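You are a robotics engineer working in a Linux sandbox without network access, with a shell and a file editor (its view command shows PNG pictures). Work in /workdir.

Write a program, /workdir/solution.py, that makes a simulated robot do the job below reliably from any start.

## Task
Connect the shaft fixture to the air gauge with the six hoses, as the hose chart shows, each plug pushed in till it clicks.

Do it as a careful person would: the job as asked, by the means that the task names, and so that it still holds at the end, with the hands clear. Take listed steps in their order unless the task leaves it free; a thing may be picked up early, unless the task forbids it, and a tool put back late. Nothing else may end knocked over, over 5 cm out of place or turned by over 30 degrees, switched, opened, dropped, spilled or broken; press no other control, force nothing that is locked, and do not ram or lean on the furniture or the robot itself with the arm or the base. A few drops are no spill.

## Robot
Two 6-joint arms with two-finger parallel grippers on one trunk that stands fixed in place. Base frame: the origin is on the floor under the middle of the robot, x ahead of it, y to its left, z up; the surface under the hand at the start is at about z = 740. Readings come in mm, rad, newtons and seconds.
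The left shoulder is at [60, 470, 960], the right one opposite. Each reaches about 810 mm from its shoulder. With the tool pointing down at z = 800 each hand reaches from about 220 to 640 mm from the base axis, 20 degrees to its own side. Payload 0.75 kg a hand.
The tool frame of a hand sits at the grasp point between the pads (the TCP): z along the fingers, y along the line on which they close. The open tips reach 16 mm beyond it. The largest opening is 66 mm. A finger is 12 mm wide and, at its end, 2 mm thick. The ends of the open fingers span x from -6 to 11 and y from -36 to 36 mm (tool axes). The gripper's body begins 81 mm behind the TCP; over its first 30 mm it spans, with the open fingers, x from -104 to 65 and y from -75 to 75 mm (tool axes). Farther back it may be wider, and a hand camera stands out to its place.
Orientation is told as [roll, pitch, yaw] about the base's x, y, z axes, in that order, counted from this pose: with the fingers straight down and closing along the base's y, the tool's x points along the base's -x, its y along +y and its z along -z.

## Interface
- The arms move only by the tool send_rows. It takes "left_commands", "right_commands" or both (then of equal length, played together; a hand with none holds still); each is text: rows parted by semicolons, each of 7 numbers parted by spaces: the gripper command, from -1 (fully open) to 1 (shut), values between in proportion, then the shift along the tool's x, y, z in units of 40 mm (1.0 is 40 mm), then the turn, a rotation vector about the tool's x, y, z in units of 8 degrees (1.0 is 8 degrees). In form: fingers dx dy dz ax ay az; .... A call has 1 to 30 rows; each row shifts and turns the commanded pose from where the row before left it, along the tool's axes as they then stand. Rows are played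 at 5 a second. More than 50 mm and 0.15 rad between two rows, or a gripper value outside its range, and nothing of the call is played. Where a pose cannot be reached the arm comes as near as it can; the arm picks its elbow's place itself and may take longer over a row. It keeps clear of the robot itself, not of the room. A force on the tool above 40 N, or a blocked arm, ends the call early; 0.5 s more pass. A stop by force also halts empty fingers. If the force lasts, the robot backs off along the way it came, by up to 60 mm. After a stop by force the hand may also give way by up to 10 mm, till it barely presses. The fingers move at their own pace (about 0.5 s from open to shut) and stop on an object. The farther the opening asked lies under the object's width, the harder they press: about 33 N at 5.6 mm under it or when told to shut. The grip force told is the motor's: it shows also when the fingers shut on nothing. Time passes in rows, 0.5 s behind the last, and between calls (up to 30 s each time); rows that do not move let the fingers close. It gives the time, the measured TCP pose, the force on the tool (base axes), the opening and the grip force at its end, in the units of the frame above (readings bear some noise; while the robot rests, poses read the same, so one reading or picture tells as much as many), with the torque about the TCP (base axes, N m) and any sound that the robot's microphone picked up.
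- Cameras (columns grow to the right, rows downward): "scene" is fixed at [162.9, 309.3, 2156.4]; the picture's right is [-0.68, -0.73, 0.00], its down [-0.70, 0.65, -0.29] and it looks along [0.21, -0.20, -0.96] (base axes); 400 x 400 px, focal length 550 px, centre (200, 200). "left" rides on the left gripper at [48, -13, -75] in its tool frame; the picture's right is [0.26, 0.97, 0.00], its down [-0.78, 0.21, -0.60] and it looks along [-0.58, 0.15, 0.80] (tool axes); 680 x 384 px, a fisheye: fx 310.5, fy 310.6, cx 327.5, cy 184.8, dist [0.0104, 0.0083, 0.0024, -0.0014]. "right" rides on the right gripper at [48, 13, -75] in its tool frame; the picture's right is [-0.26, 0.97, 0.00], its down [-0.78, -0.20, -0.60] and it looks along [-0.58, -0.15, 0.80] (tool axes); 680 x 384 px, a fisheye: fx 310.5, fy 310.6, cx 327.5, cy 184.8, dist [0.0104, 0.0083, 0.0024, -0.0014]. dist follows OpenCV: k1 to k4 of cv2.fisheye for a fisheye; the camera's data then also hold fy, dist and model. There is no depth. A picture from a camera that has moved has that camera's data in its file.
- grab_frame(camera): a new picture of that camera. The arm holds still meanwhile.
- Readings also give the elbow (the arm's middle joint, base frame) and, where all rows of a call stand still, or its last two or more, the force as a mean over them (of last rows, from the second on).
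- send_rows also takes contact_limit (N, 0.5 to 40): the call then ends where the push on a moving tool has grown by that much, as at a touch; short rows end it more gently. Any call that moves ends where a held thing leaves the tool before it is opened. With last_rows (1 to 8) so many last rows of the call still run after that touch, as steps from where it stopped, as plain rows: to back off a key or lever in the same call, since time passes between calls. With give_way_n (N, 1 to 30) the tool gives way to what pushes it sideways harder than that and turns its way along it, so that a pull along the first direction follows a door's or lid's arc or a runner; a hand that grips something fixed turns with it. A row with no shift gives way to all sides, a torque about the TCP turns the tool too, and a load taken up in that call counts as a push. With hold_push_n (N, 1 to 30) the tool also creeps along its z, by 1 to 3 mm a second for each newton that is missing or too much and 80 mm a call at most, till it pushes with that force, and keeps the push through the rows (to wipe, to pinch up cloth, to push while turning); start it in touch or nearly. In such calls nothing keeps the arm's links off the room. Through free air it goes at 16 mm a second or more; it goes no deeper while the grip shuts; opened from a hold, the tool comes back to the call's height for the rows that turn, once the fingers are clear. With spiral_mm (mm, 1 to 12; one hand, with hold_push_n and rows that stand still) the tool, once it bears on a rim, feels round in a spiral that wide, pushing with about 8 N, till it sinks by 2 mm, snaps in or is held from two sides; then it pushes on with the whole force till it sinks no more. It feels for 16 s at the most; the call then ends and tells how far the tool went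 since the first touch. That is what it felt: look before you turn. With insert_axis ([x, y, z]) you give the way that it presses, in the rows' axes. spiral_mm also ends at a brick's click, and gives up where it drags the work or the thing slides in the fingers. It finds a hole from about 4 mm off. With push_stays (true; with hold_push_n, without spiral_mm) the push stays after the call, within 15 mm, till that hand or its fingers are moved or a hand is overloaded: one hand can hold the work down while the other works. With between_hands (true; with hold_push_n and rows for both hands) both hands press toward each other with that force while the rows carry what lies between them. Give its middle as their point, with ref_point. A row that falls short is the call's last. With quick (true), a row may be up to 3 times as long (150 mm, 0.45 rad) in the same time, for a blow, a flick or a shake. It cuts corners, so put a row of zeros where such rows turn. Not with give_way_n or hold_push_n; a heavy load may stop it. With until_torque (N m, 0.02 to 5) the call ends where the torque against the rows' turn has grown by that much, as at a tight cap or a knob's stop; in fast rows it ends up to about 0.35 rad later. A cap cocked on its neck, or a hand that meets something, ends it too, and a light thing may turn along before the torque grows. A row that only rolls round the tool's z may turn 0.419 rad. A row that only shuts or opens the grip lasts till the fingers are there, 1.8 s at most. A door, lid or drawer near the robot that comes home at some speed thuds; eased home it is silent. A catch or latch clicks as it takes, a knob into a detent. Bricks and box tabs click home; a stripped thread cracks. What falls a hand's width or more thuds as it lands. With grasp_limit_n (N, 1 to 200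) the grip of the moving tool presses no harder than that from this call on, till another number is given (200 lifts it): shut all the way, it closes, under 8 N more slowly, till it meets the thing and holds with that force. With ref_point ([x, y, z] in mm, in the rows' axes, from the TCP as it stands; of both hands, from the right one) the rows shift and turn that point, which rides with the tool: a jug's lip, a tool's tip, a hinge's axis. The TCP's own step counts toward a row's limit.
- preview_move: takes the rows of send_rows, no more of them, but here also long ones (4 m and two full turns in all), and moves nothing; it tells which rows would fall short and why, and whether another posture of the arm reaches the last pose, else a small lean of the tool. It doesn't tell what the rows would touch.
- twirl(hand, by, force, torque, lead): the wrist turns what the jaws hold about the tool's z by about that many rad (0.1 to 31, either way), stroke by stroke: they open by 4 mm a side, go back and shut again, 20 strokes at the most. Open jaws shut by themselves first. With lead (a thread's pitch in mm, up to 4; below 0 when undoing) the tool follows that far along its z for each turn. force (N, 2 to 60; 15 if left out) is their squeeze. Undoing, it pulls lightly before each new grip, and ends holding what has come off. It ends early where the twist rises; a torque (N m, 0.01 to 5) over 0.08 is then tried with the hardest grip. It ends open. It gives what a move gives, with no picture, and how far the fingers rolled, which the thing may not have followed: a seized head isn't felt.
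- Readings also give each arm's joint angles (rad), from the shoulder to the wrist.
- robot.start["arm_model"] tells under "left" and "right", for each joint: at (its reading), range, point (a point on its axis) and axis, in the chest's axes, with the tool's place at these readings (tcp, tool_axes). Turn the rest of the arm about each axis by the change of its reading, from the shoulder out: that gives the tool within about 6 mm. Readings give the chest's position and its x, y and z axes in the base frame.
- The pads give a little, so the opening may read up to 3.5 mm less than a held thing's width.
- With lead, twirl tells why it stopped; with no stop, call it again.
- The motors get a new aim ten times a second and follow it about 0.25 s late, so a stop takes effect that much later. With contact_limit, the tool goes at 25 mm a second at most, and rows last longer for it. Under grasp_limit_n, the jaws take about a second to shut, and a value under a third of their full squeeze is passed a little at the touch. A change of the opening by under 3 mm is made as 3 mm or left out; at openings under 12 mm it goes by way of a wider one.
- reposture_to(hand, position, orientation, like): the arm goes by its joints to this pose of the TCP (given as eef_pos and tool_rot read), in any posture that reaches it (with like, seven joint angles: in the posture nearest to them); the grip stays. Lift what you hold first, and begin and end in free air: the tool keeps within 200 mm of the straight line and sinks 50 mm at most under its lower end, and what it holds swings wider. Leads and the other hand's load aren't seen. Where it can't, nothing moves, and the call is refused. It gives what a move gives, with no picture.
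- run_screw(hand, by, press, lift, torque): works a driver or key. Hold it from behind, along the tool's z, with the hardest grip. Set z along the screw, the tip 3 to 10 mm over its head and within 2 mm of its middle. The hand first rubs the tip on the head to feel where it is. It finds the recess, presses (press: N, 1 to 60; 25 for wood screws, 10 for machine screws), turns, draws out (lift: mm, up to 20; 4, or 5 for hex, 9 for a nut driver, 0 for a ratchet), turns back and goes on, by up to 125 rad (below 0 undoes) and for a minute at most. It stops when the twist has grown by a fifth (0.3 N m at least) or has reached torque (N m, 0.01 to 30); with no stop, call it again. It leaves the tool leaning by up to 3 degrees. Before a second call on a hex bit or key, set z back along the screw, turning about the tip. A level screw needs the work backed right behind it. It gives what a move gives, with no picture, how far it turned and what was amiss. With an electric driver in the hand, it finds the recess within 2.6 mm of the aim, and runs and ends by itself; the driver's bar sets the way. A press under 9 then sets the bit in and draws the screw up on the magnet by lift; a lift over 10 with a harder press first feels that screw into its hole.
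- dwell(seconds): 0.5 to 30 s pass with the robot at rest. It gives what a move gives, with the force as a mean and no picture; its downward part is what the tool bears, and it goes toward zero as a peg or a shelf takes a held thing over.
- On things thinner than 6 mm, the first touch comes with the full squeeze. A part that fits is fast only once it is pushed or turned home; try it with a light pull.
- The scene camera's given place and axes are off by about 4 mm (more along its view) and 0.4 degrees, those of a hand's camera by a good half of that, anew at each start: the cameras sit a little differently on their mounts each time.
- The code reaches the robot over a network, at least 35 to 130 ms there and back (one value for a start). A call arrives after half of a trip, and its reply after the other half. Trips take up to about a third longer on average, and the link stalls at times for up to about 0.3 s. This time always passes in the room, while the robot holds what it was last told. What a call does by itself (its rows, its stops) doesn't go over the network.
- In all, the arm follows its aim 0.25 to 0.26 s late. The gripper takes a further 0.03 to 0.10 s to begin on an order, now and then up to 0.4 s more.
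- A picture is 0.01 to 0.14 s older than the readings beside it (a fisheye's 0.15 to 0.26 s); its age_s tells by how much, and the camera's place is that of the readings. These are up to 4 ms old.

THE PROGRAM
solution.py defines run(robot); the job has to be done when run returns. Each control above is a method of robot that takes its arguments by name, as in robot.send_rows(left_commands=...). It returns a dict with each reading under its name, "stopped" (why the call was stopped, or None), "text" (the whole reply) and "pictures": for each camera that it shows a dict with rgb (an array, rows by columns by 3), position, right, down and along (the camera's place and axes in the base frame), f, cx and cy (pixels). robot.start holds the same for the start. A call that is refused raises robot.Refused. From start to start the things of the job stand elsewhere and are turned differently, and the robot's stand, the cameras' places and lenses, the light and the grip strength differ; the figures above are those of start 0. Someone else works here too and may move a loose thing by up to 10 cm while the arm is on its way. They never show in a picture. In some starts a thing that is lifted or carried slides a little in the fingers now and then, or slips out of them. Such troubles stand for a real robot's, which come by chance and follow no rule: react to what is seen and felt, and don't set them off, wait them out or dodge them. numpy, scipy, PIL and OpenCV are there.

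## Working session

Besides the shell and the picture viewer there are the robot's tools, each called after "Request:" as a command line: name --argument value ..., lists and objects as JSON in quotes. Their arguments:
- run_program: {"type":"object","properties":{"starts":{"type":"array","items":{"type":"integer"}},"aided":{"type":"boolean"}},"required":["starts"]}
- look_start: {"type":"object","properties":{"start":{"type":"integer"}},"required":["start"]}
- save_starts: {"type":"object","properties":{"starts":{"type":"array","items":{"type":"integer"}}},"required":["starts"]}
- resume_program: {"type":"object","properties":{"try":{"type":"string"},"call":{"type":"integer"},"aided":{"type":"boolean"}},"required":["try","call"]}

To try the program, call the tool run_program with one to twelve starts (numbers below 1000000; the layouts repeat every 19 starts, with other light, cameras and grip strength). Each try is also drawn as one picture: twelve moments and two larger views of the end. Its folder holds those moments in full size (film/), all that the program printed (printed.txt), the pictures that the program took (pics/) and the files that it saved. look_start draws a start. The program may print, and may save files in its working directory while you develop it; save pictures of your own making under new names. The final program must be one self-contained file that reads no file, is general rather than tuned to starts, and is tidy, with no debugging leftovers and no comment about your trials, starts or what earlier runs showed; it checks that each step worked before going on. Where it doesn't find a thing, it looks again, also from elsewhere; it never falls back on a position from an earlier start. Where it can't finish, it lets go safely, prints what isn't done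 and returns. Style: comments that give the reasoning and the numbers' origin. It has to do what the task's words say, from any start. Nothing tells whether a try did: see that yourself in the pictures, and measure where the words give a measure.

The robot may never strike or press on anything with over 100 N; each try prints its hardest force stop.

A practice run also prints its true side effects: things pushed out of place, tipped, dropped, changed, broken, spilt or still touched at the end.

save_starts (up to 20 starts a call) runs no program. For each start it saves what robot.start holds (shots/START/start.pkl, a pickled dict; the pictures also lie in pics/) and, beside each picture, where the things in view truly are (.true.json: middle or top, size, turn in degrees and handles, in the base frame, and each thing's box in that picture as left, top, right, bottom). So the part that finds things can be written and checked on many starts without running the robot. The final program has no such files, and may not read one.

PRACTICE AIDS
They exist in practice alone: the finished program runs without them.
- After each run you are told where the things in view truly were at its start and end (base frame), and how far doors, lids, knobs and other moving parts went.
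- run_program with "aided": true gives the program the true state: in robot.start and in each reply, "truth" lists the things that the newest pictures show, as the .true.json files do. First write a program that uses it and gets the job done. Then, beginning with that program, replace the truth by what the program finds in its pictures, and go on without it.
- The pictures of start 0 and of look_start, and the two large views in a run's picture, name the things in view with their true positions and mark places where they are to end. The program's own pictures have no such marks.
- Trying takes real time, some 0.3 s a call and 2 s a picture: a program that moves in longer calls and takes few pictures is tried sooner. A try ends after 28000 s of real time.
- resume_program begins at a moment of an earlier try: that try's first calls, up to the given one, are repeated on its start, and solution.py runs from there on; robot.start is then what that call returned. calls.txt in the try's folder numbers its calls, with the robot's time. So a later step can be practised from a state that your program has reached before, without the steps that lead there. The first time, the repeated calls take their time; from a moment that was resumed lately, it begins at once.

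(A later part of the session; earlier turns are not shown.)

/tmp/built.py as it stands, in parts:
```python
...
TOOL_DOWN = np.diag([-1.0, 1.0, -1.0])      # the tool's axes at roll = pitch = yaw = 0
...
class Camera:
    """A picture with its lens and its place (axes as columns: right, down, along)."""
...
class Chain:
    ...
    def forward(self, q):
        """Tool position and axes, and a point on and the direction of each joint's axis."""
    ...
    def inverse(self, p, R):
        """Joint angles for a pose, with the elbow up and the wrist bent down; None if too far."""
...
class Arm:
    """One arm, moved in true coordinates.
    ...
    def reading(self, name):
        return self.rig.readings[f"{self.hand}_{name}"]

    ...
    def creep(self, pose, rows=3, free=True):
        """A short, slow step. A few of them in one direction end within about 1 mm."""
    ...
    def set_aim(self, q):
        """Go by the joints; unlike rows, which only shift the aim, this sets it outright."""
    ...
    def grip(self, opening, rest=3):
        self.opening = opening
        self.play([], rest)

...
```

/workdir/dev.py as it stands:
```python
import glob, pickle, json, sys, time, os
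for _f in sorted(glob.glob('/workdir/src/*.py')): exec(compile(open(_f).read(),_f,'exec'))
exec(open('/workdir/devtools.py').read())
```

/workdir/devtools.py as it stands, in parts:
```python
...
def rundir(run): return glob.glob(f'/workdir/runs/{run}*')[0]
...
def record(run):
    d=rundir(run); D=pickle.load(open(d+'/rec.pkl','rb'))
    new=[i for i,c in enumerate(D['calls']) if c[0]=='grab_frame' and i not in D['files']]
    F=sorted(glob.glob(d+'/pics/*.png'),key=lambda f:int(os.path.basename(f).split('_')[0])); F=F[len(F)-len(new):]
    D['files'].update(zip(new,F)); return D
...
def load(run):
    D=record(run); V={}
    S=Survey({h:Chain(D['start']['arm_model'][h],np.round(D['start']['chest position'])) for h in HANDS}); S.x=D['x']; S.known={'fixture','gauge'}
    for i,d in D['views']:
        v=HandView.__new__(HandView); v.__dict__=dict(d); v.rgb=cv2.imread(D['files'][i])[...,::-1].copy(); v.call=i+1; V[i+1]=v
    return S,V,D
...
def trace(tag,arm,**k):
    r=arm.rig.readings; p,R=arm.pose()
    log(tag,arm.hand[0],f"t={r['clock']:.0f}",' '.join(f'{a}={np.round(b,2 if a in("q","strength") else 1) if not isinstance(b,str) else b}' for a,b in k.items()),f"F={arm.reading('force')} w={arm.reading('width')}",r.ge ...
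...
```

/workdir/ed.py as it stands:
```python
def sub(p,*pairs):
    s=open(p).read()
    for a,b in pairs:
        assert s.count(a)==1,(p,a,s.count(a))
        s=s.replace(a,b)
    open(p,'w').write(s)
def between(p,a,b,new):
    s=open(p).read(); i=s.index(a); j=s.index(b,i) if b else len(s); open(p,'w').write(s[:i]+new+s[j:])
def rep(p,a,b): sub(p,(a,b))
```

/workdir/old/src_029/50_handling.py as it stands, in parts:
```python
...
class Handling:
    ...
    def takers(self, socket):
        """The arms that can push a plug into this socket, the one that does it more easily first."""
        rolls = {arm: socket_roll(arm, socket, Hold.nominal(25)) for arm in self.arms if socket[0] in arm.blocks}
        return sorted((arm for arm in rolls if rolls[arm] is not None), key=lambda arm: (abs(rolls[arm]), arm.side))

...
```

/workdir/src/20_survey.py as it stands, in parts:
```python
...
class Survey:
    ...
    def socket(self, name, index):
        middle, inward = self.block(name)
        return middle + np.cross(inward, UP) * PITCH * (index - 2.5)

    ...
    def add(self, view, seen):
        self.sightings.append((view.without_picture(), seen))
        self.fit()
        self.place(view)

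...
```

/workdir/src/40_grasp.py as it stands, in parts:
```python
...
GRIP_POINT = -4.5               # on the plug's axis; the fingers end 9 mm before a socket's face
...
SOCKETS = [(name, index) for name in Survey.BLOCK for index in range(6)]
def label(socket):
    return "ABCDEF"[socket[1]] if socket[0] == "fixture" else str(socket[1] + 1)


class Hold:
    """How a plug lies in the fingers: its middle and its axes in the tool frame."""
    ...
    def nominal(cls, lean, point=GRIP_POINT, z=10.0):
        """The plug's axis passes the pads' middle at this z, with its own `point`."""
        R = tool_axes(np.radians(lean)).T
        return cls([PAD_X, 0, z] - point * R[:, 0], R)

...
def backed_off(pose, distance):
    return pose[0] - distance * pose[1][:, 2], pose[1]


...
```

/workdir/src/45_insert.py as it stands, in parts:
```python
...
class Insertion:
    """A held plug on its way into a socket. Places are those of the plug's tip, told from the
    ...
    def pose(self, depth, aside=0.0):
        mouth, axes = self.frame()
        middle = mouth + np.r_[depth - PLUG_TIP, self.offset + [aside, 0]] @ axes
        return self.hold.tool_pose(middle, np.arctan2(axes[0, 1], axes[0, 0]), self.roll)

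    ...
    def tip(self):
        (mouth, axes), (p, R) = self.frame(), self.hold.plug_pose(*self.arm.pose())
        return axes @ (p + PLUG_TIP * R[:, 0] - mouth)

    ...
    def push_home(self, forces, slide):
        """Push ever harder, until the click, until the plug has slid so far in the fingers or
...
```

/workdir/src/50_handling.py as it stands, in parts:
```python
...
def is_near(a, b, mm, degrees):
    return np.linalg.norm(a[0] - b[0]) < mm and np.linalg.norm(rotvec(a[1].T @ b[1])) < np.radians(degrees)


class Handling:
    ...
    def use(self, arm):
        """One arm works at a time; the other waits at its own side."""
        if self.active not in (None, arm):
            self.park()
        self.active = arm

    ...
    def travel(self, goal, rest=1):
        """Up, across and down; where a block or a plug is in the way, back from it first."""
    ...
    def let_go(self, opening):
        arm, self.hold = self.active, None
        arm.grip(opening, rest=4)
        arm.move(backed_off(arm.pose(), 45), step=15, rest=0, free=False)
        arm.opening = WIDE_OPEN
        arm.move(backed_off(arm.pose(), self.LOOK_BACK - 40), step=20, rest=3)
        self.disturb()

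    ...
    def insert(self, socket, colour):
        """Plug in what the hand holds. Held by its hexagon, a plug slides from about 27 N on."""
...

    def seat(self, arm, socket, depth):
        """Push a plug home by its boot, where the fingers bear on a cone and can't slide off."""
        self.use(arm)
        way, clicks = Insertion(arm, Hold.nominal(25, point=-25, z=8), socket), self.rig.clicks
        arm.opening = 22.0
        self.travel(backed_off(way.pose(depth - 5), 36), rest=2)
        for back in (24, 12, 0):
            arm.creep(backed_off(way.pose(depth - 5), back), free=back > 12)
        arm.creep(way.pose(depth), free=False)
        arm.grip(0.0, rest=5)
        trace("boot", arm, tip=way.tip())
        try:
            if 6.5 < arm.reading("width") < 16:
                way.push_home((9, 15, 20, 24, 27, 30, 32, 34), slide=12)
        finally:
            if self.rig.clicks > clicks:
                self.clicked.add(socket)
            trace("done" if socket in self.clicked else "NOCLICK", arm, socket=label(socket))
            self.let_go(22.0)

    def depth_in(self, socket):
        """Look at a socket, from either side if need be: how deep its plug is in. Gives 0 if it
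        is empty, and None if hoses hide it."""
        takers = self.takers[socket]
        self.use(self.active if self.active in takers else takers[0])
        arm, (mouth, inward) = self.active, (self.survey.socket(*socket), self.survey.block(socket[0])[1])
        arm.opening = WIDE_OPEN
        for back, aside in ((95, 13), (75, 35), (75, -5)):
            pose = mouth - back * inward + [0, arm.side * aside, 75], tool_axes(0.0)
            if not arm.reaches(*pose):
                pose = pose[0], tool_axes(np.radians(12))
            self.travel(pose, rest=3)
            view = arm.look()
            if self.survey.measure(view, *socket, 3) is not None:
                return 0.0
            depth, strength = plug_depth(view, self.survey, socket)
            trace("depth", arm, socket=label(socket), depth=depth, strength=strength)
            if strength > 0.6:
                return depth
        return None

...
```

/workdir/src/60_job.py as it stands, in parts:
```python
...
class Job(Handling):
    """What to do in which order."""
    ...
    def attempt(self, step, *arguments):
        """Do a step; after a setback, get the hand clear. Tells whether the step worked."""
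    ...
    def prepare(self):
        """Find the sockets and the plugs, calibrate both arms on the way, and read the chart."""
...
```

View /workdir/v/a.png

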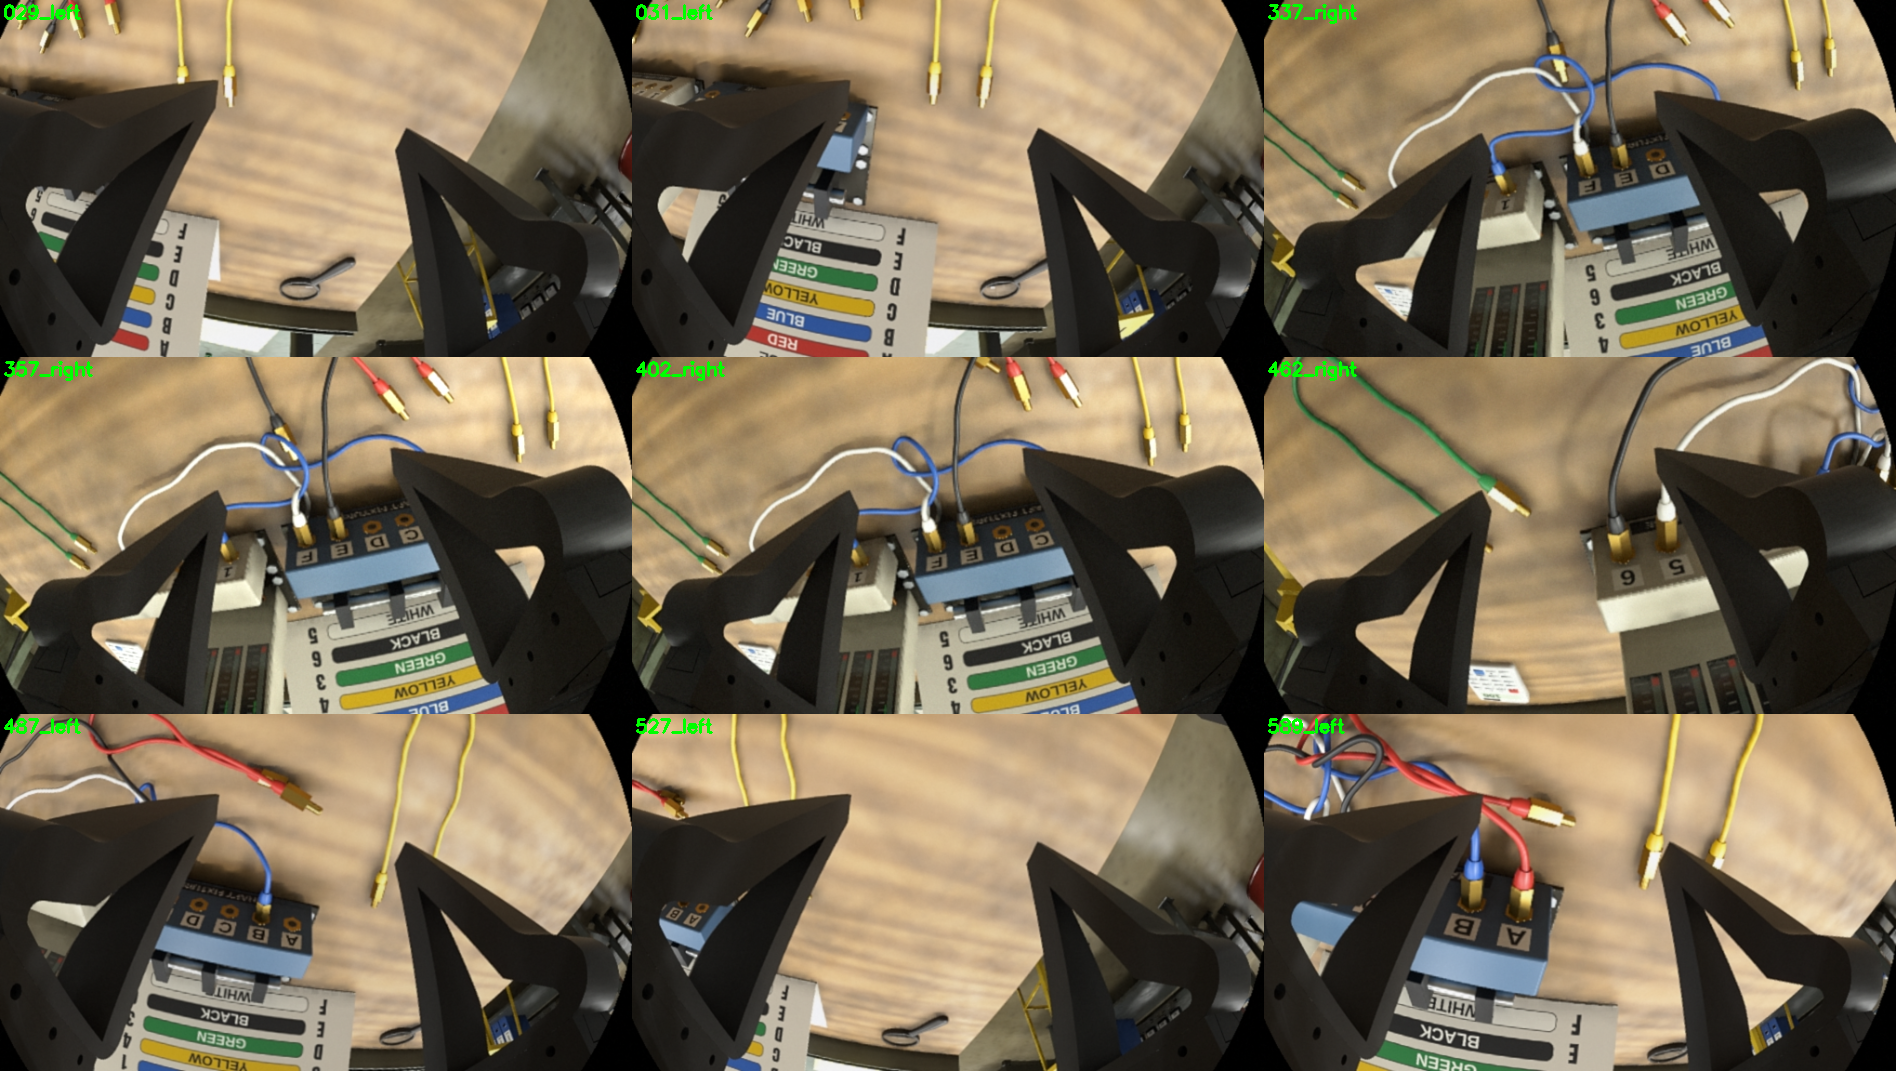

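```bash
cd /workdir && ls shots | tr '\n' ' '; echo; python - <<'E'
import json,glob,os
for s in sorted(map(int,os.listdir('shots'))):
    if s>18: continue
    f=glob.glob(f'shots/{s}/**/*scene*.true.json',recursive=True)
    if not f: continue
    T=json.load(open(f[0])); T=T if isinstance(T,list) else T.get('things',T)
    print(s,[(t['name'][:3],*[int(x) for x in t['middle']]) for t in T if 'air hose' in t['name']])
E
cat src/25_plugs.py
```

```text
0 1 10 11 12 13 14 15 16 17 18 2 3 4 5 6 7 8 9 
# ==================================================================================================
# Finding plugs and hoses on the bench
# ==================================================================================================

COLOURS = ("red", "blue", "yellow", "green", "black", "white")


def colour_shares(tint):
    """How much (0 to 1) a tint looks like each of COLOURS. The ramps lie in the gaps between
    the clusters that these colours form against the wooden bench."""
    r, g, b = np.moveaxis(tint, -1, 0)
    light, cool = (r + g + b) / 3, b - (r + g) / 2
    red = ramp(r - g + 0.4 * np.minimum(b - g, 0), 0.15, 0.35)
    blue = ramp(b - g, 0.33, 0.5)
    green = ramp(g - r - np.maximum(b - g, 0), 0.2, 0.4)
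    plain = 1 - np.maximum(np.maximum(red, blue), green)
    return np.stack([red, blue, plain * ramp(g - b, 0.12, 0.35), green,
                     plain * ramp(cool - 0.15 * light, 0.05, 0.17) * ramp(-light, 0.1, 0.35),
                     plain * ramp(cool, 0.06, 0.18) * ramp(light, -0.15, 0.1)], -1)


class Plug:
    """A plug: its middle, its axes (x toward the tip), its hose's colour, and how well the
    picture's edges and colours bore it out."""

    def __init__(self, p, R, colour, strength=0.0, likeness=0.0):
        self.p, self.R, self.colour = p, R, colour
        self.strength, self.likeness, self.quality = strength, likeness, strength + likeness / 4
        self.fresh = True       # seen since anything was last moved

    @property
    def yaw(self):
        return np.arctan2(self.R[1, 0], self.R[0, 0])

    def overlaps(self, other):
        mine, its = (plug.p + np.outer(np.arange(-18, 19, 6), plug.R[:, 0]) for plug in (self, other))
        return np.linalg.norm(mine[:, None] - its, axis=-1).min() < 8


def plug_axes(yaw, rise=0.0, spin=0.0):
    return turn([0, 0, yaw]) @ turn([0, -rise, 0]) @ turn([spin, 0, 0])


def resting_height(rise):
    """Of a plug's middle, when it rests on its tip, its hexagon or its boot."""
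    return max(r * np.cos(rise) - x * np.sin(rise) for x, r in ((25, 4), (11, 7), (-13, 7), (-25, 4)))


def lattice(xs, ys, z=0.0):
    return np.array([(x, y, z) for x in xs for y in ys], float)


def masked_median(image, valid, size):
    """Median filter that leaves out the pixels that aren't valid: these are set to black and
    white in turn, like a chess board, and so cancel."""
    board = (np.indices(valid.shape).sum(0) % 2 * 255).astype(np.uint8)
    return cv2.medianBlur(np.where(valid[..., None], image, board[..., None]), size)


class BenchMap:
    """A view laid flat at the height of a lying plug's axis; rows run along x, columns along y.

    Each pixel's tint is its colour over that of the bare bench round it, as a logarithm: this
    takes out the light's strength and the camera's colour cast.
    """
    # Where to look on a plug and round it, in its own frame.
    HEXAGON = lattice((-10, -4, 2, 8), (-5.5, -3, 0, 3, 5.5))
    NIPPLE = lattice((14, 18, 22), (-1.5, 1.5))
    BOOT = np.r_[lattice((-15.5, -18), (-3.5, 0, 3.5)), lattice((-21, -24), (-1.5, 1.5))]
    HOSE = lattice((-30, -35, -40), (-4, -2, 0, 2, 4))
    BEYOND = lattice((32,), (-9, -6, -3, 0, 3, 6, 9))
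    BESIDE = np.r_[lattice((-10, 0, 8), (-13, 13)), lattice((18, 24, -30, -36), (-8, 8))]

    def __init__(self, view, survey):
        self.view = view
        height = view.p[2] - BENCH_Z
        self.step = step = np.clip(height / 220, 0.8, 1.5)
        middle = view.p + unit(view.R[:, 2] * [1, 1, 0]) * 0.5 * height
        middle[2] = BENCH_Z + PLUG_RADIUS
        self.grid = plane_grid(middle, np.array([0, 1.0, 0]), np.array([1.0, 0, 0]), 1.5 * height, 1.3 * height, step)
        coarse = self.grid[1::3, 1::3]
        valid = view.shows(coarse) & ~view.behind_fingers(coarse, 1.0) & (unit(view.p - coarse)[..., 2] > 0.5)
        for part in survey.obstacles():
            valid[valid] = ~part.hides(view.p, coarse[valid], 1.0)
        self.valid = cv2.resize(valid.astype(np.uint8), self.grid.shape[1::-1], interpolation=cv2.INTER_NEAREST) > 0
        bench = masked_median(view.sample(self.grid), self.valid, 2 * round(30 / step) + 1)
        tint = (view.sample(self.grid, view.log_rgb) - np.log(bench.astype(np.float32) + 15)) * self.valid[..., None]
        self.shares = colour_shares(tint)
        self.yellow = self.shares[..., COLOURS.index("yellow")].copy()
        self.thing = self.shares.max(-1)
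        # A face that mirrors the lamp is as good as white.
        glare = ramp(tint.mean(-1), 0.15, 0.3) * (1 - self.shares[..., [0, 1, 3]].max(-1))
        self.brass = np.maximum(np.maximum(self.yellow, glare), self.shares[..., COLOURS.index("white")])
        # A hose may go on where the view is blocked, but not inside a block.
        self.solid = np.any([survey.body(name)[0].distance(self.grid) < 0 for name in survey.known], axis=0)
        self.shares[~self.valid] = 0.5
        self.shares[self.solid] = 0
        self.unplugged = [list(survey.filled.values()).count(colour) < 2 for colour in COLOURS]

    def cells(self, points):
        """Row and column at which these points show."""
        eye = self.view.p
        flat = eye + (points - eye) * (self.grid[0, 0, 2] - eye[2]) / (points[..., 2:] - eye[2])
        cells = np.rint((flat - self.grid[0, 0])[..., :2] / self.step).astype(int)
        return cells[..., 0].clip(0, self.grid.shape[0] - 1), cells[..., 1].clip(0, self.grid.shape[1] - 1)

    def likeness(self, p, axis):
        """How well plugs at the places p (n, 3) with this axis match, and their colours."""
        side = unit(np.cross(p - self.view.p, axis))[:, None]
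        hexagon, nipple, boot, hose, beyond, around = (
            self.cells(p[:, None] + part[:, :1] * axis + part[:, 1:2] * side)
            for part in (self.HEXAGON, self.NIPPLE, self.BOOT, self.HOSE, self.BEYOND, self.BESIDE))
        # The hose's colour has to go on behind the boot and must not go on beyond the tip.
        by_hose = self.shares[hose].reshape(len(p), 3, 5, -1).max(2).mean(1)
        by_colour = self.shares[boot].mean(1) * (0.1 + 0.9 * by_hose)
        by_colour *= (1 - 0.8 * self.shares[beyond].max(1)) * self.unplugged
        across = self.brass[hexagon].reshape(len(p), -1, 5).mean(1)
        body = (across.mean(1) + np.minimum(across[:, 0], across[:, -1])) / 2
        body *= (0.7 + 0.3 * self.brass[nipple].mean(1))
        body *= ramp(self.yellow[hexagon].mean(1) + self.yellow[nipple].mean(1), -0.2, 0.2)
        score = np.sqrt(body * by_colour.max(1)) - 0.3 * self.thing[around].mean(1)
        seen = self.valid[hexagon].mean(1) * self.valid[boot].mean(1) * ramp(self.valid[nipple].mean(1), -1, 1)
        return score * seen, by_colour.argmax(1)

    def plugs(self):
        """The plugs that lie on the bench in this view: colours suggest them, edges bear them out.
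        A plug in the open has a quality of 0.8 or more; bits of hose and shadow stay under 0.7."""
        size = (2 * round(5 / self.step) + 1,) * 2
        spots = self.grid[(cv2.blur(self.brass, size) > 0.55) & (np.indices(self.valid.shape) % 2 == 0).all(0)]
        if not len(spots):
            return []
        yaws = np.radians(np.arange(0, 360, 10))
        scores = np.array([self.likeness(spots, heading(yaw))[0] for yaw in yaws])
        tried = []
        while scores.max() > 0.38:
            way, spot = np.unravel_index(scores.argmax(), scores.shape)
            tried.append(self.refine(spots[spot], yaws[way]))
            scores[np.ix_(np.cos(yaws - yaws[way]) > 0.5, np.linalg.norm(spots - spots[spot], axis=1) < 11)] = 0
            scores[:, np.linalg.norm(spots - spots[spot], axis=1) < 11] *= 0.8
        found = []
        for plug in sorted(tried, key=lambda plug: -plug.quality):
            if plug.quality > 0.7 and plug.likeness > 0.3 and not any(plug.overlaps(other) for other in found):
                found.append(plug)
        return found

    def strays(self, colour, known):
        """Plugs of a colour whose boots are hidden or in deep shadow: bodies of brass with a
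        plug's edges that are none of the known plugs and that have such a hose near them."""
        size = (2 * round(5 / self.step) + 1,) * 2
        body = (cv2.blur(self.brass, size) > 0.7) & (cv2.blur(self.yellow, size) > 0.3)
        count, labels = cv2.connectedComponents(body.astype(np.uint8))
        found = []
        for points in (self.grid[labels == k] for k in range(1, count)):
            p, area = points.mean(0), len(points) * self.step ** 2      # a whole hexagon covers 340 square mm
            if not 40 < area < 500 or any(np.linalg.norm(plug.p - p) < 20 for plug in known + found):
                continue
            axis = np.linalg.svd(points - p, full_matrices=False)[2][0]
            fits = [self.refine(p, np.arctan2(axis[1], axis[0]) + flip + twist)
                    for flip in (0, np.pi) for twist in (0, 0.4, -0.4)]
            fits = [plug for plug in fits if not self.solid[self.cells(plug.p - 35 * plug.R[:, 0])]]
            plug = max(fits, key=lambda plug: plug.quality, default=None)
            if plug and plug.strength > 0.62 and (plug.colour == colour or plug.likeness < 0.25):
                found.append(Plug(plug.p, plug.R, colour, plug.strength))
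        return [plug for plug in found if len(self.follow_hose(plug)) >= 5]

    def refine(self, p, yaw):
        """Fit a plug's edges near a place. Most plugs lie flat; one whose hose rests on another
        hose stands on its nose."""
        def fit(rise, height, spread):
            def pose_of(x):
                return x[:3] + resting_height(x[4]) * UP, plug_axes(*x[3:])
            ray = p - self.view.p
            middle = p + ray * (BENCH_Z + resting_height(rise) + height - p[2]) / ray[2]
            x, strength = fit_edges(self.view, lambda p, R: plug_edges(self.view, p, R), pose_of,
                                    [*middle[:2], BENCH_Z + height, yaw, rise, 0], spread)
            middle, R = pose_of(x)
            score, colour = self.likeness(middle[None], R[:, 0])
            return Plug(middle, R, COLOURS[colour[0]], strength, score[0])

        flat = fit(0.0, 0.0, [2.0, 2.0, 0.3, 0.08, 0.02, 0.05])
        if flat.quality > 0.82:
            return flat
        tilted = max((fit(rise, height, [2.5, 2.5, 0.4, 0.12, 0.06, 0.25])
                      for rise, height in ((-0.15, 0), (-0.35, 0), (0, 6))), key=lambda plug: plug.quality)
        return tilted if tilted.quality > max(flat.quality + 0.05, 0.74) else flat

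    def follow_hose(self, plug):
        """Stretches of a plug's hose, from its boot on and past hoses that cross it: each as the
        length up to there, a point, and the heading toward the plug. A half-hidden plug's own
        heading may be misjudged, so the hose is sought ever farther round it, till 50 mm of it show."""
        share = cv2.GaussianBlur(self.shares[..., COLOURS.index(plug.colour)] * self.valid, (0, 0), 2 / self.step)

        def follow(yaw):
            p, stretches = plug.p - 25 * heading(yaw), []
            for length in range(5, 181, 5):
                yaw += max(np.radians(np.arange(-24, 25, 3)), key=lambda bend: share[
                    self.cells(p - np.outer([4, 8, 12, 16, 20], heading(yaw + bend)))].mean() - 0.15 * abs(bend))
                p = p - 5 * heading(yaw)
                if share[self.cells(p)] > 0.4:
                    stretches.append((length, p, yaw))
                elif length > 40 + (stretches[-1][0] if stretches else 0):
                    break
            return stretches
        twists = np.radians(sorted(range(-150, 181, 30), key=abs))
        return max((follow(plug.yaw + twist) for twist in twists), key=lambda stretches: min(len(stretches), 10))

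    def shows(self, plug):
        """Uncovered, and near enough for the hexagon to be 13 pixels wide."""
        near = np.linalg.norm(self.view.p - plug.p) < 330
        return near and self.valid[self.cells(plug.p + self.HEXAGON @ plug.R.T)].all()

    def shows_plainly(self, plug):
        """From well above, and with nothing of the robot or the blocks in between."""
        outline = plug.p + lattice((-35, 0, 25), (-9, 9)) @ plug.R.T
        return unit(self.view.p - plug.p)[2] > 0.75 and self.valid[self.cells(outline)].all()

    def clutter(self, p, R, points):
        """The share of these points of a plug's frame that isn't bare bench; hidden ones count a little."""
        cells = self.cells(p + points @ R.T)
        return np.maximum(self.thing[cells], 0.3 * ~self.valid[cells]).mean()

    def is_crowded(self, plug):
        """Whether something lies where the open fingers would land."""
        return any(self.clutter(plug.p, plug.R, lattice(range(-12, 4, 3), side * np.array([12, 14, 16]))) > 0.35
                   for side in (-1, 1))

    def spots(self, wish, heading_at, drawback=lambda p, yaw: 0):
        """Places for a plug round a wished one, with their headings: the barest first."""
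        around, spots = lattice(range(-40, 36, 5), range(-25, 26, 5)), []
        for p in lattice(*[range(-100, 101, 10)] * 2) + [*wish[:2], BENCH_Z + PLUG_RADIUS]:
            yaw = heading_at(p)
            cost = 60 * self.clutter(p, plug_axes(yaw), around) + np.linalg.norm((p - wish)[:2]) / 50
            spots.append((cost + drawback(p, yaw), p, yaw))
        return [spot[1:] for spot in sorted(spots, key=lambda spot: spot[0])]Traceback (most recent call last):
  File "<stdin>", line 7, in <module>
KeyError: 'middle'
```

```bash
cd /workdir && python - <<'E'
import json,glob,os,cv2,numpy as np
f=glob.glob(f'shots/10/**/*scene*.true.json',recursive=True)
T=json.load(open(f[0])); T=T if isinstance(T,list) else T.get('things',T)
print([t for t in T if 'air hose' in t['name']][0])
ims=[]
for s in range(19):
    a=cv2.imread(glob.glob(f'shots/{s}/**/*scene.png',recursive=True)[0])[70:400,60:380]
    cv2.putText(a,str(s),(3,18),0,.6,(0,255,0),2); ims.append(a)
ims.append(0*ims[0])
cv2.imwrite('v/a.png',np.vstack([np.hstack(ims[i:i+5]) for i in range(0,20,5)]))
E
```

```text
{'name': 'red air hose', 'centre': [299.0, 34.0, 746.0], 'corners': [[228.0, -9.0, 743.0], [405.0, 37.0, 748.0], [395.0, 96.0, 748.0], [212.0, 34.0, 742.0]], 'top_z': 749.0, 'box': [135, 158, 196, 218]}
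```

View /workdir/v/a.png

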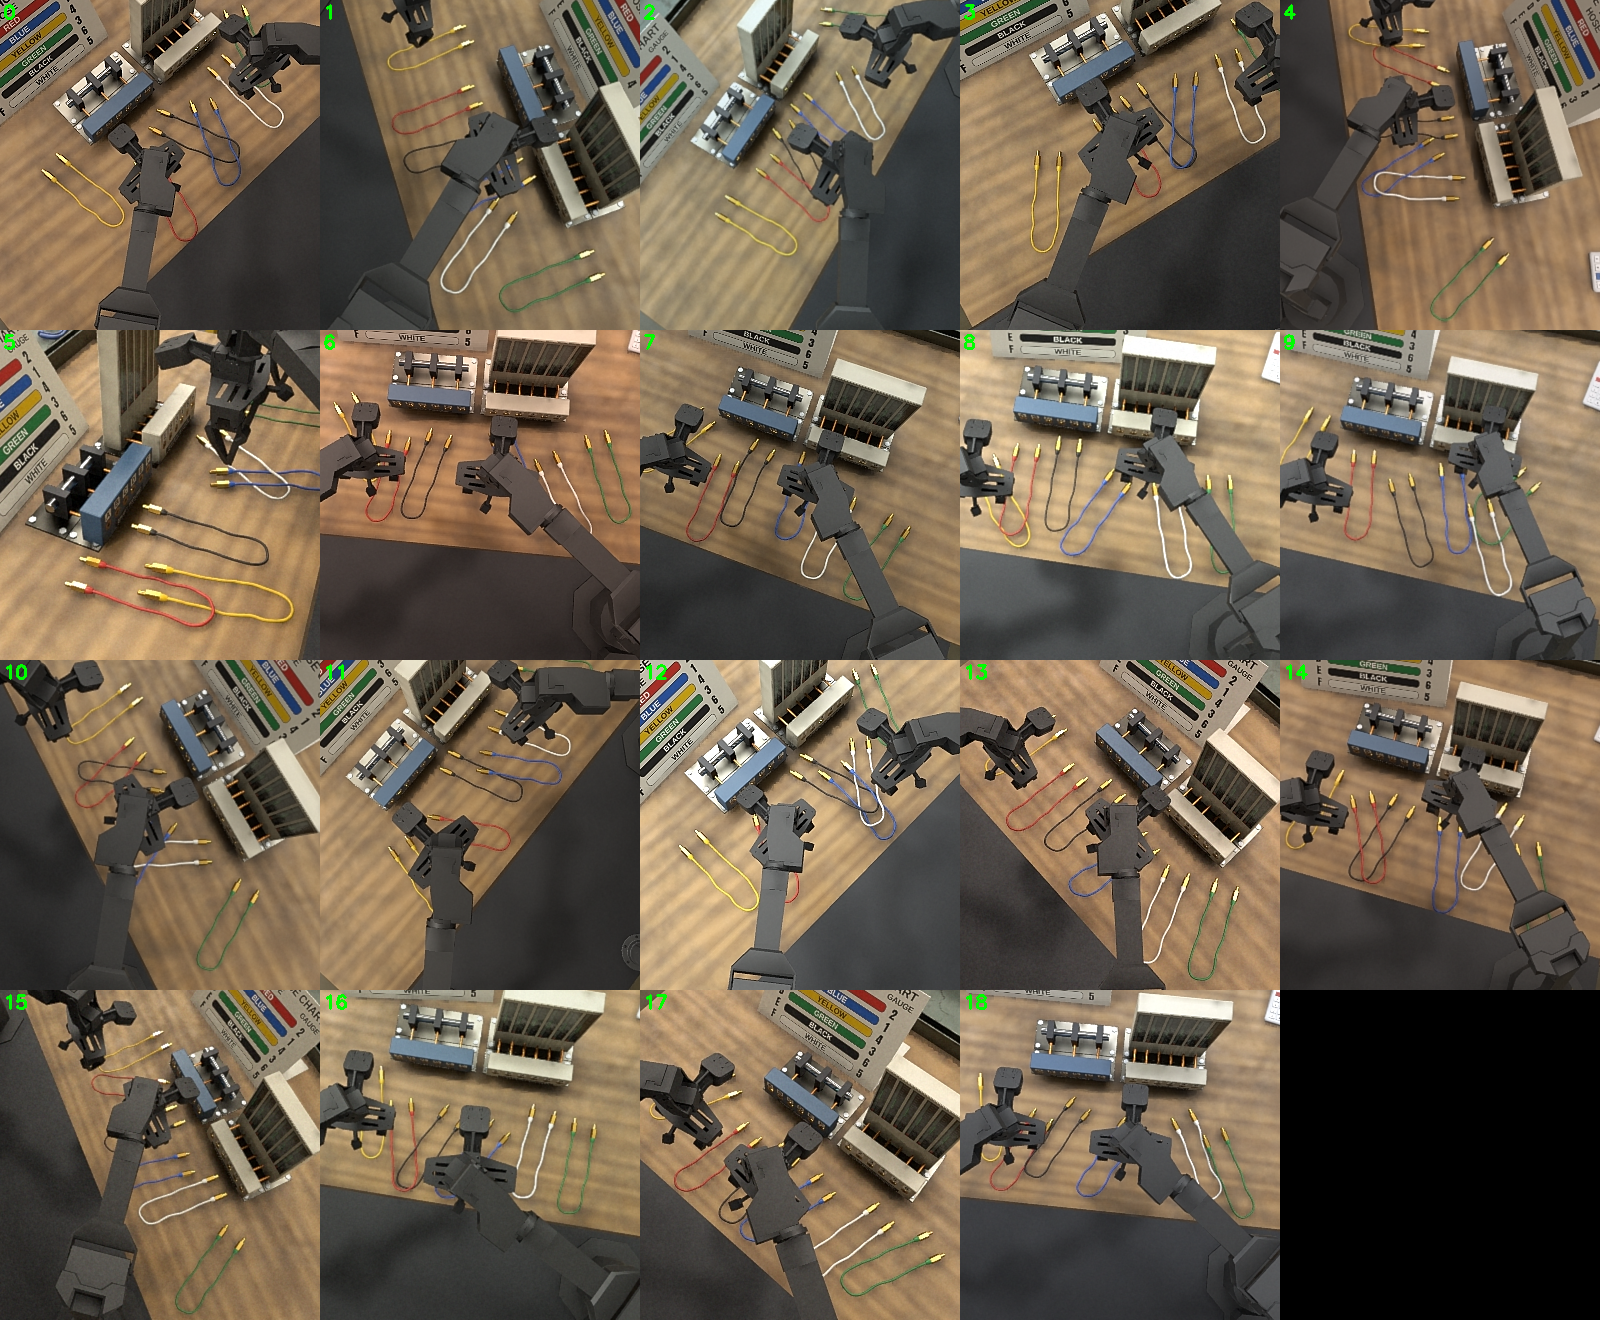

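Request:
save_starts --starts '[67]'

```text
shots/67: start.pkl, pics/000_scene.true.json, pics/000_right.true.json, pics/000_left.true.json
```

```bash
cd /workdir && python - <<'E'
from ed import *
p='src/50_handling.py'
s=open(p).read()
a=s.index('    def seat(self, arm, socket, depth):'); b=s.index('    def depth_in(self, socket):')
new='''    def seat(self, arm, socket, depth):
        """Push a plug home by its boot, where the fingers bear on a cone and can't slide off. A taut
        hose bends right behind the boot and holds them up; then they come down farther forward."""
        self.use(arm)
        clicks = self.rig.clicks
        for point, run_up in ((-25, 5), (-17, 0), (GRIP_POINT, 0)):
            way = Insertion(arm, Hold.nominal(25, point=point, z=8), socket)
            try:
                if self.regrip(way.pose(depth - run_up), way.pose(depth)):
                    trace("boot", arm, point=point, tip=way.tip())
                    return way.push_home((9, 15, 20, 24, 27, 30, 32, 34), slide=-point / 2 + 1)
            finally:
                if self.rig.clicks > clicks:
                    self.clicked.add(socket)
                trace("done" if socket in self.clicked else "NOCLICK", arm, socket=label(socket), tip=way.tip())
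                self.let_go(22.0)

    def regrip(self, landing, pose):
        """Come down astride a plug that sticks in a socket, and grip it; tells whether that worked."""
        arm = self.active
        arm.opening = 22.0
        self.travel(backed_off(landing, 36), rest=2)
        for back in (24, 12, 0):
            arm.creep(backed_off(landing, back), free=back > 12)
        arm.creep(pose, free=False)
        if not is_near(arm.pose(), pose, 5, 8):
            return False
        arm.grip(0.0, rest=5)
        return 6.5 < arm.reading("width") < 16

'''
open(p,'w').write(s[:a]+new+s[b:])
E
cat > fake.py <<'E'
"""Rebuild a job's survey from the pictures of a try that has no record."""
from dev import *
import dev
run,start=sys.argv[1],sys.argv[2]
st=pickle.load(open(f'shots/{start}/start.pkl','rb'))
F=sorted(glob.glob(rundir(run)+'/pics/*.png'),key=lambda f:int(os.path.basename(f).split('_')[0]))[3:]
class Fake:
    Refused=RuntimeError; start=st; i=0
    def state(s):
        f=F[s.i]; hand=f.split('_')[-1][:-4]; d=json.load(open(f[:-4]+'.json')); d['rgb']=cv2.imread(f)[...,::-1].copy()
        arm=job.rig.arms[hand]; c=Camera(d); R=c.R@arm.mount[1].T; p=c.p-R@arm.mount[0]
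        r=dict(job.rig.readings); r['stopped']=None; r['pictures']={hand:d}
        r[hand+'_eef_pos']=p; r[hand+'_tool_rot']=Rotation.from_matrix(R@TOOL_DOWN).as_euler('xyz'); r[hand+'_joint angles']=np.insert(arm.chain.inverse(p,R),2,0)
        return r
    def send_rows(s,**k): return s.state()
    reposture_to=send_rows
    def grab_frame(s,camera): r=s.state(); s.i+=1; return r
Arm._learn=lambda *a:None
dev.log=lambda *a:None
job=Job(Fake()); job.prepare()
for s in SOCKETS: print(label(s),job.survey.socket(*s).round(1),[a.hand for a in job.takers[s]])
print(job.chart)
job.rig.robot=None; job.rig.readings=None; pickle.dump(job,open(f'/workdir/job{start}.pkl','wb'))
E
python fake.py 030_start67 67 2>&1 | tail -16
```

```text
    self.attempt(self.explore, arm, sweep)
    ~~~~~~~~~~~~^^^^^^^^^^^^^^^^^^^^^^^^^^
  File "/workdir/src/60_job.py", line 27, in attempt
    step(*arguments)
    ~~~~^^^^^^^^^^^^
  File "/workdir/src/60_job.py", line 62, in explore
    self.scan()
    ~~~~~~~~~^^
  File "/workdir/src/50_handling.py", line 73, in scan
    bench = BenchMap(self.active.look(), self.survey)
                     ~~~~~~~~~~~~~~~~^^
  File "<string>", line 45, in look
  File "/workdir/src/30_arm.py", line 192, in look
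    data = self.rig.robot.grab_frame(camera=self.hand)["pictures"][self.hand]
           ~~~~~~~~~~~~~~~~~~~~~~~~~~~~~~~~~~~~~~~~~~~~~~~~~~~~~~~^^^^^^^^^^^
KeyError: 'left'
```

```bash
cd /workdir && cat src/35_setup.py | sed -n 1,99p | grep -n "look()\|^def \|for " ; python - <<'E'
import re
s=open('/workdir/fake.py').read()
s=s.replace("    def state(s):\n        f=F[s.i];","    def state(s):\n        h=job.active.hand if job.active else 'left'; j=s.i\n        while h not in F[j].split('/')[-1]: j+=1 if h=='right' or s.i>20 else -1\n        s.j=j; f=F[j];")
s=s.replace("r=s.state(); s.i+=1; return r","r=s.state(); s.i=s.j+1; print(F[s.j][-13:],end=' '); return r")
open('/workdir/fake.py','w').write(s)
E
python fake.py 030_start67 67 2>&1 | tail -16
```

```text
5:def parked(arm):
10:def anchor_camera(arm):
13:    for y in (400.0, 330.0, 260.0):
15:        if arm.rig.survey.anchor(arm.look()):
20:def row_middle(view, row):
28:def sight_whole_row(arm, name, middle):
31:    for shift in (0, 0, 0, 20, -20, 50, -50):
36:        view = arm.look()
37:        rows = [r for r in socket_rows(view) if block_name(view, r) == name]
45:def calibrate_on(arm, name, views):
47:    that leaves doubt which socket is which waits for the others. Tells whether most of the
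50:    for along, distance, lean, yaw, roll in views:
54:                 for less in (0, 4, 8)]
55:        pose = next((pose for pose in poses if arm.reaches(*pose)), None)
59:        for view in [arm.look()] + waiting:
60:            waiting = [other for other in waiting if other is not view]
78:# Places from which an arm looks for the blocks, with y toward its own side; the later sets are
79:# only used if the earlier ones left a socket without an arm for it.
85:def survey_blocks(arm, sweep):
87:    for x, y, z in sweep:
89:        view = arm.look()
90:        for name, row in [(block_name(view, row), row) for row in socket_rows(view)]:
/005_left.png /007_left.png /010_left.png /012_left.png /014_left.png /017_left.png /019_left.png /022_left.png /024_left.png /026_left.png /029_left.png /031_left.png /034_left.png /034_left.png 038_right.png 040_right.png 042_right.png 045_right.png 047_right.png 049_right.png 052_right.png 054_right.png 056_right.png 059_right.png 061_right.png 063_right.png 066_right.png 068_right.png 071_right.png 073_right.png 083_right.png 086_right.png 103_right.png /110_left.png /121_left.png /151_left.png /465_left.png /467_left.png /470_left.png 503_right.png 505_right.png 517_right.png 520_right.png 522_right.png 663_right.png 675_right.png 706_right.png 708_right.png 719_right.png 730_right.png 812_right.png 814_right.png /932_left.png /935_left.png /937_left.png /939_left.png /941_left.png /993_left.png /995_left.png 004_right.png 006_right.png 008_right.png 019_right.png 030_right.png 041_right.png 043_right.png Traceback (most recent call last):
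  File "/workdir/fake.py", line 22, in <module>
    job=Job(Fake()); job.prepare()
                     ~~~~~~~~~~~^^
  File "/workdir/src/60_job.py", line 50, in prepare
    raise Setback("not all sockets were found within reach")
dev.Setback: not all sockets were found within reach
```

```bash
cd /workdir && sed -n 10,99p src/35_setup.py; sed -i 's/^dev.log=lambda.*//' fake.py; python fake.py 030_start67 67 2>&1 | head -30 | cut -c1-220
```

```text
def anchor_camera(arm):
    """Look at the fingers against the bench, half open, from one place after another."""
    arm.opening = 40.0
    for y in (400.0, 330.0, 260.0):
        arm.move((np.array([300.0, arm.side * y, 880.0]), tool_axes(np.radians(-5))), rest=3)
        if arm.rig.survey.anchor(arm.look()):
            break
    arm.opening = 66.0


def row_middle(view, row):
    """A guess at the middle of all six sockets: the row goes on where a finger hides its end."""
    step = unit(row[-1] - row[0]) * PITCH
    beyond = np.array([row[0] - step, row[-1] + step])
    hidden = view.behind_fingers(beyond, 5.0) | ~view.shows(beyond)
    return row.mean(0) + (int(hidden[1]) - int(hidden[0])) * step * (6 - len(row)) / 2


def sight_whole_row(arm, name, middle):
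    """Find a view that has all six sockets of a block between the fingers."""
    R = tool_axes(np.radians(28), np.radians(-8) * arm.side)
    for shift in (0, 0, 0, 20, -20, 50, -50):
        pose = arm.facing(middle + [0, shift, 0], 300, R, through=(-15.0, 0.0, -20.0))
        if not arm.reaches(*pose):
            continue
        arm.move(pose, rest=3)
        view = arm.look()
        rows = [r for r in socket_rows(view) if block_name(view, r) == name]
        if rows and len(rows[0]) == 6 and arm.rig.survey.adopt(name, rows[0], view):
            return True
        if rows and not shift:
            middle = row_middle(view, rows[0])
    return False


def calibrate_on(arm, name, views):
    """Look at a block from different sides; each view narrows down the arm's offsets. A view
    that leaves doubt which socket is which waits for the others. Tells whether most of the
    views were of use and all agree."""
    survey, waiting, good = arm.rig.survey, [], 0
    for along, distance, lean, yaw, roll in views:
        middle, inward = survey.block(name)
        poses = [arm.facing(middle + np.cross(UP, inward) * arm.side * along, distance,
                            tool_axes(*np.radians([lean - less, arm.side * yaw, arm.side * roll])))
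                 for less in (0, 4, 8)]
        pose = next((pose for pose in poses if arm.reaches(*pose)), None)
        if pose is None:
            continue
        arm.move(pose, rest=3)
        for view in [arm.look()] + waiting:
            waiting = [other for other in waiting if other is not view]
            shift = survey.row_shift(survey.place(view), name)
            if shift is None:
                waiting.append(view)
            else:
                good += survey.observe(view, name, 8, least=2, shift=shift)
            log("calib", None if shift is None else shift.round(), good)
    log("note", "calibrated", arm.hand, name, good, round(survey.misfit(arm.hand), 1))
    return good >= len(views) / 2 and survey.misfit(arm.hand) < 2.5


# Views of a block: the point looked at (mm toward the arm's own side), the camera's distance,
# and the tool's lean, yaw and roll (degrees). They grow in boldness as the doubt shrinks.
FIRST_VIEWS = ((10, 220, 24, -14, -6), (20, 210, 20, -38, 0), (30, 190, 15, -5, 8), (50, 170, 28, 22, -15),
               (60, 130, 25, 0, 0), (0, 130, 27, -5, -14))
FURTHER_VIEWS = ((50, 190, 22, -25, 0), (60, 130, 27, 0, -10))


# Places from which an arm looks for the blocks, with y toward its own side; the later sets are
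# only used if the earlier ones left a socket without an arm for it.
SWEEPS = (((330, 200, 860), (330, 40, 860)),
          ((300, 120, 880), (360, -10, 870), (300, 290, 880)),
          ((370, 260, 850), (370, 150, 850), (280, 0, 860), (380, 70, 880)))


def survey_blocks(arm, sweep):
    """Find the blocks that have sockets on this arm's side, and calibrate the arm on them."""
    for x, y, z in sweep:
        arm.move((np.array([x, arm.side * y, z]), tool_axes(np.radians(28), np.radians(-8) * arm.side)), rest=3)
        view = arm.look()
        for name, row in [(block_name(view, row), row) for row in socket_rows(view)]:
            if name in arm.blocks or (arm.side * row[:, 1]).max() < -80:
                continue
            if not sight_whole_row(arm, name, row_middle(view, row)):
                continue
            if not calibrate_on(arm, name, FURTHER_VIEWS if arm.blocks else FIRST_VIEWS):
                arm.blocks = []
                arm.rig.survey.forget(arm.hand)
                raise Setback(f"the {arm.hand} camera's views of the {name} do not agree")
            arm.blocks.append(name)
/005_left.png /007_left.png /010_left.png /012_left.png /014_left.png calib [ 0. -3. -1.] 1
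/017_left.png calib [ 0. -0.  0.] 2
/019_left.png calib [ 0. -0.  0.] 3
/022_left.png calib [ 0. -0.  0.] 4
/024_left.png calib [ 0. -0.  0.] 5
/026_left.png calib [ 0. -0.  0.] 6
note calibrated left fixture 6 0.2
/029_left.png /031_left.png scan [('yel', 490, 209, 9, 0.88), ('bla', 451, -6, -34, 0.87), ('yel', 478, 262, 12, 0.85)]
/034_left.png scan [('bla', 419, -50, -38, 0.94), ('red', 425, 51, 21, 0.9), ('bla', 451, -6, -35, 0.89), ('whi', 466, -238, -27, 0.89), ('whi', 441, -287, -24, 0.89), ('blu', 406, -171, 27, 0.85), ('red', 415, 109, 16, 
/034_left.png scan [('bla', 419, -50, -38, 0.94), ('red', 425, 51, 21, 0.9), ('bla', 451, -6, -35, 0.89), ('whi', 466, -238, -27, 0.89), ('whi', 441, -287, -24, 0.89), ('blu', 406, -171, 27, 0.85), ('red', 415, 109, 16, 
038_right.png 040_right.png 042_right.png 045_right.png 047_right.png 049_right.png 052_right.png 054_right.png 056_right.png 059_right.png 061_right.png 063_right.png calib [0. 0. 2.] 1
066_right.png calib [ 0. -0.  0.] 2
068_right.png calib [-0.  7. -5.] 2
071_right.png calib [-0.  6. -5.] 2
073_right.png calib [ 0. -0.  0.] 3
note calibrated right fixture 3 0.3
083_right.png scan [('blu', 375, -118, 33, 0.93), ('whi', 440, -289, -25, 0.91), ('blu', 406, -174, 30, 0.9), ('bla', 448, -9, -35, 0.9), ('bla', 417, -53, -40, 0.9), ('yel', 476, 262, 15, 0.86), ('red', 410, 104, 20, 0.
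086_right.png scan [('blu', 376, -116, 31, 0.91), ('whi', 439, -289, -26, 0.84), ('whi', 466, -240, -27, 0.83), ('bla', 419, -52, -40, 0.82), ('blu', 406, -173, 26, 0.81)]
103_right.png scan [('red', 437, 28, 3, 0.87), ('bla', 452, -8, -31, 0.85), ('red', 416, 110, 17, 0.84), ('blu', 428, 66, 64, 0.83)]
/110_left.png /121_left.png /151_left.png /465_left.png scan [('red', 401, 28, 86, 0.93), ('red', 366, 17, 89, 0.92), ('yel', 488, 206, 11, 0.84)]
/467_left.png scan [('red', 366, 17, 89, 0.92), ('red', 402, 28, 87, 0.87)]
/470_left.png scan [('red', 365, 17, 90, 0.95), ('red', 401, 27, 84, 0.86)]
503_right.png 505_right.png 517_right.png 520_right.png 522_right.png 663_right.png 675_right.png 706_right.png 708_right.png 719_right.png 730_right.png scan [('gre', 488, -387, 30, 0.81), ('blu', 552, -129, 4, 0.79), (
812_right.png scan [('yel', 394, -57, -52, 0.89), ('red', 551, -186, -5, 0.87), ('blu', 558, -151, -3, 0.85)]
814_right.png scan [('yel', 393, -56, -51, 0.96)]
/932_left.png /935_left.png /937_left.png /939_left.png /941_left.png scan []
/993_left.png scan []
/995_left.png scan []
004_right.png 006_right.png 008_right.png 019_right.png 030_right.png scan [('blu', 553, -129, 1, 0.83), ('yel', 548, -253, -6, 0.82), ('gre', 555, -213, -1, 0.82), ('red', 539, -170, -12, 0.75)]
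041_right.png scan [('blu', 553, -129, -2, 0.83), ('yel', 548, -253, -5, 0.82), ('gre', 553, -213, -4, 0.82), ('red', 535, -171, -7, 0.75), ('red', 544, -166, -1, 0.75)]
```

```bash
cd /workdir && sed -i "s/r\[hand+'_eef_pos'\]=p;/r[hand+'_width']=arm.opening; r[hand+'_eef_pos']=p;/" fake.py; python fake.py 030_start67 67 2>&1 | grep -v "scan\|calib \[" | cut -c1-200
cat > solution.py <<'E'
import sys; sys.path.insert(0,'/workdir')
from dev import *
def run(robot):
    job=pickle.load(open('/workdir/job67.pkl','rb')); rig=job.rig; rig.robot=robot; rig.readings=robot.start
    arm=job.active=rig.arms['right']; arm.opening=66.0
    for s,c in (((('gauge',0)),'blue'),(('gauge',1),'red'),(('gauge',4),'white'),(('gauge',5),'black')): job.survey.filled[s]=c
    arm.set_aim(arm.q)
    job.attempt(job.secure,('gauge',1)); print(job.clicked)
E
```

```text
note calibrated left fixture 6 0.2
note calibrated right gauge 6 0.6
note calibrated right fixture 2 1.5
/077_left.png note chart [0, 1, 2, 3, 4, 5] [1, 0, 3, 2, 5, 4] 1.45 0.91 5
/079_left.png note chart [0, 1, 2, 3, 4, 5] [1, 0, 3, 2, 5, 4] 3.15 1.69 5
A [532.2 118.1 784.6] ['left']
B [532.6  84.1 784.6] ['left']
C [533.   50.1 784.6] ['left']
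D [533.4  16.1 784.6] ['left', 'right']
E [533.8 -17.9 784.6] ['right', 'left']
F [534.2 -51.9 784.6] ['right']
1 [ 536.  -138.3  784.6] ['right']
2 [ 536.3 -172.3  784.6] ['right']
3 [ 536.7 -206.3  784.6] ['right']
4 [ 537.1 -240.3  784.6] ['right']
5 [ 537.5 -274.3  784.6] ['right']
6 [ 537.9 -308.3  784.6] ['right']
{'red': (('fixture', 0), ('gauge', 1)), 'blue': (('fixture', 1), ('gauge', 0)), 'yellow': (('fixture', 2), ('gauge', 3)), 'green': (('fixture', 3), ('gauge', 2)), 'black': (('fixture', 4), ('gauge', 5
```

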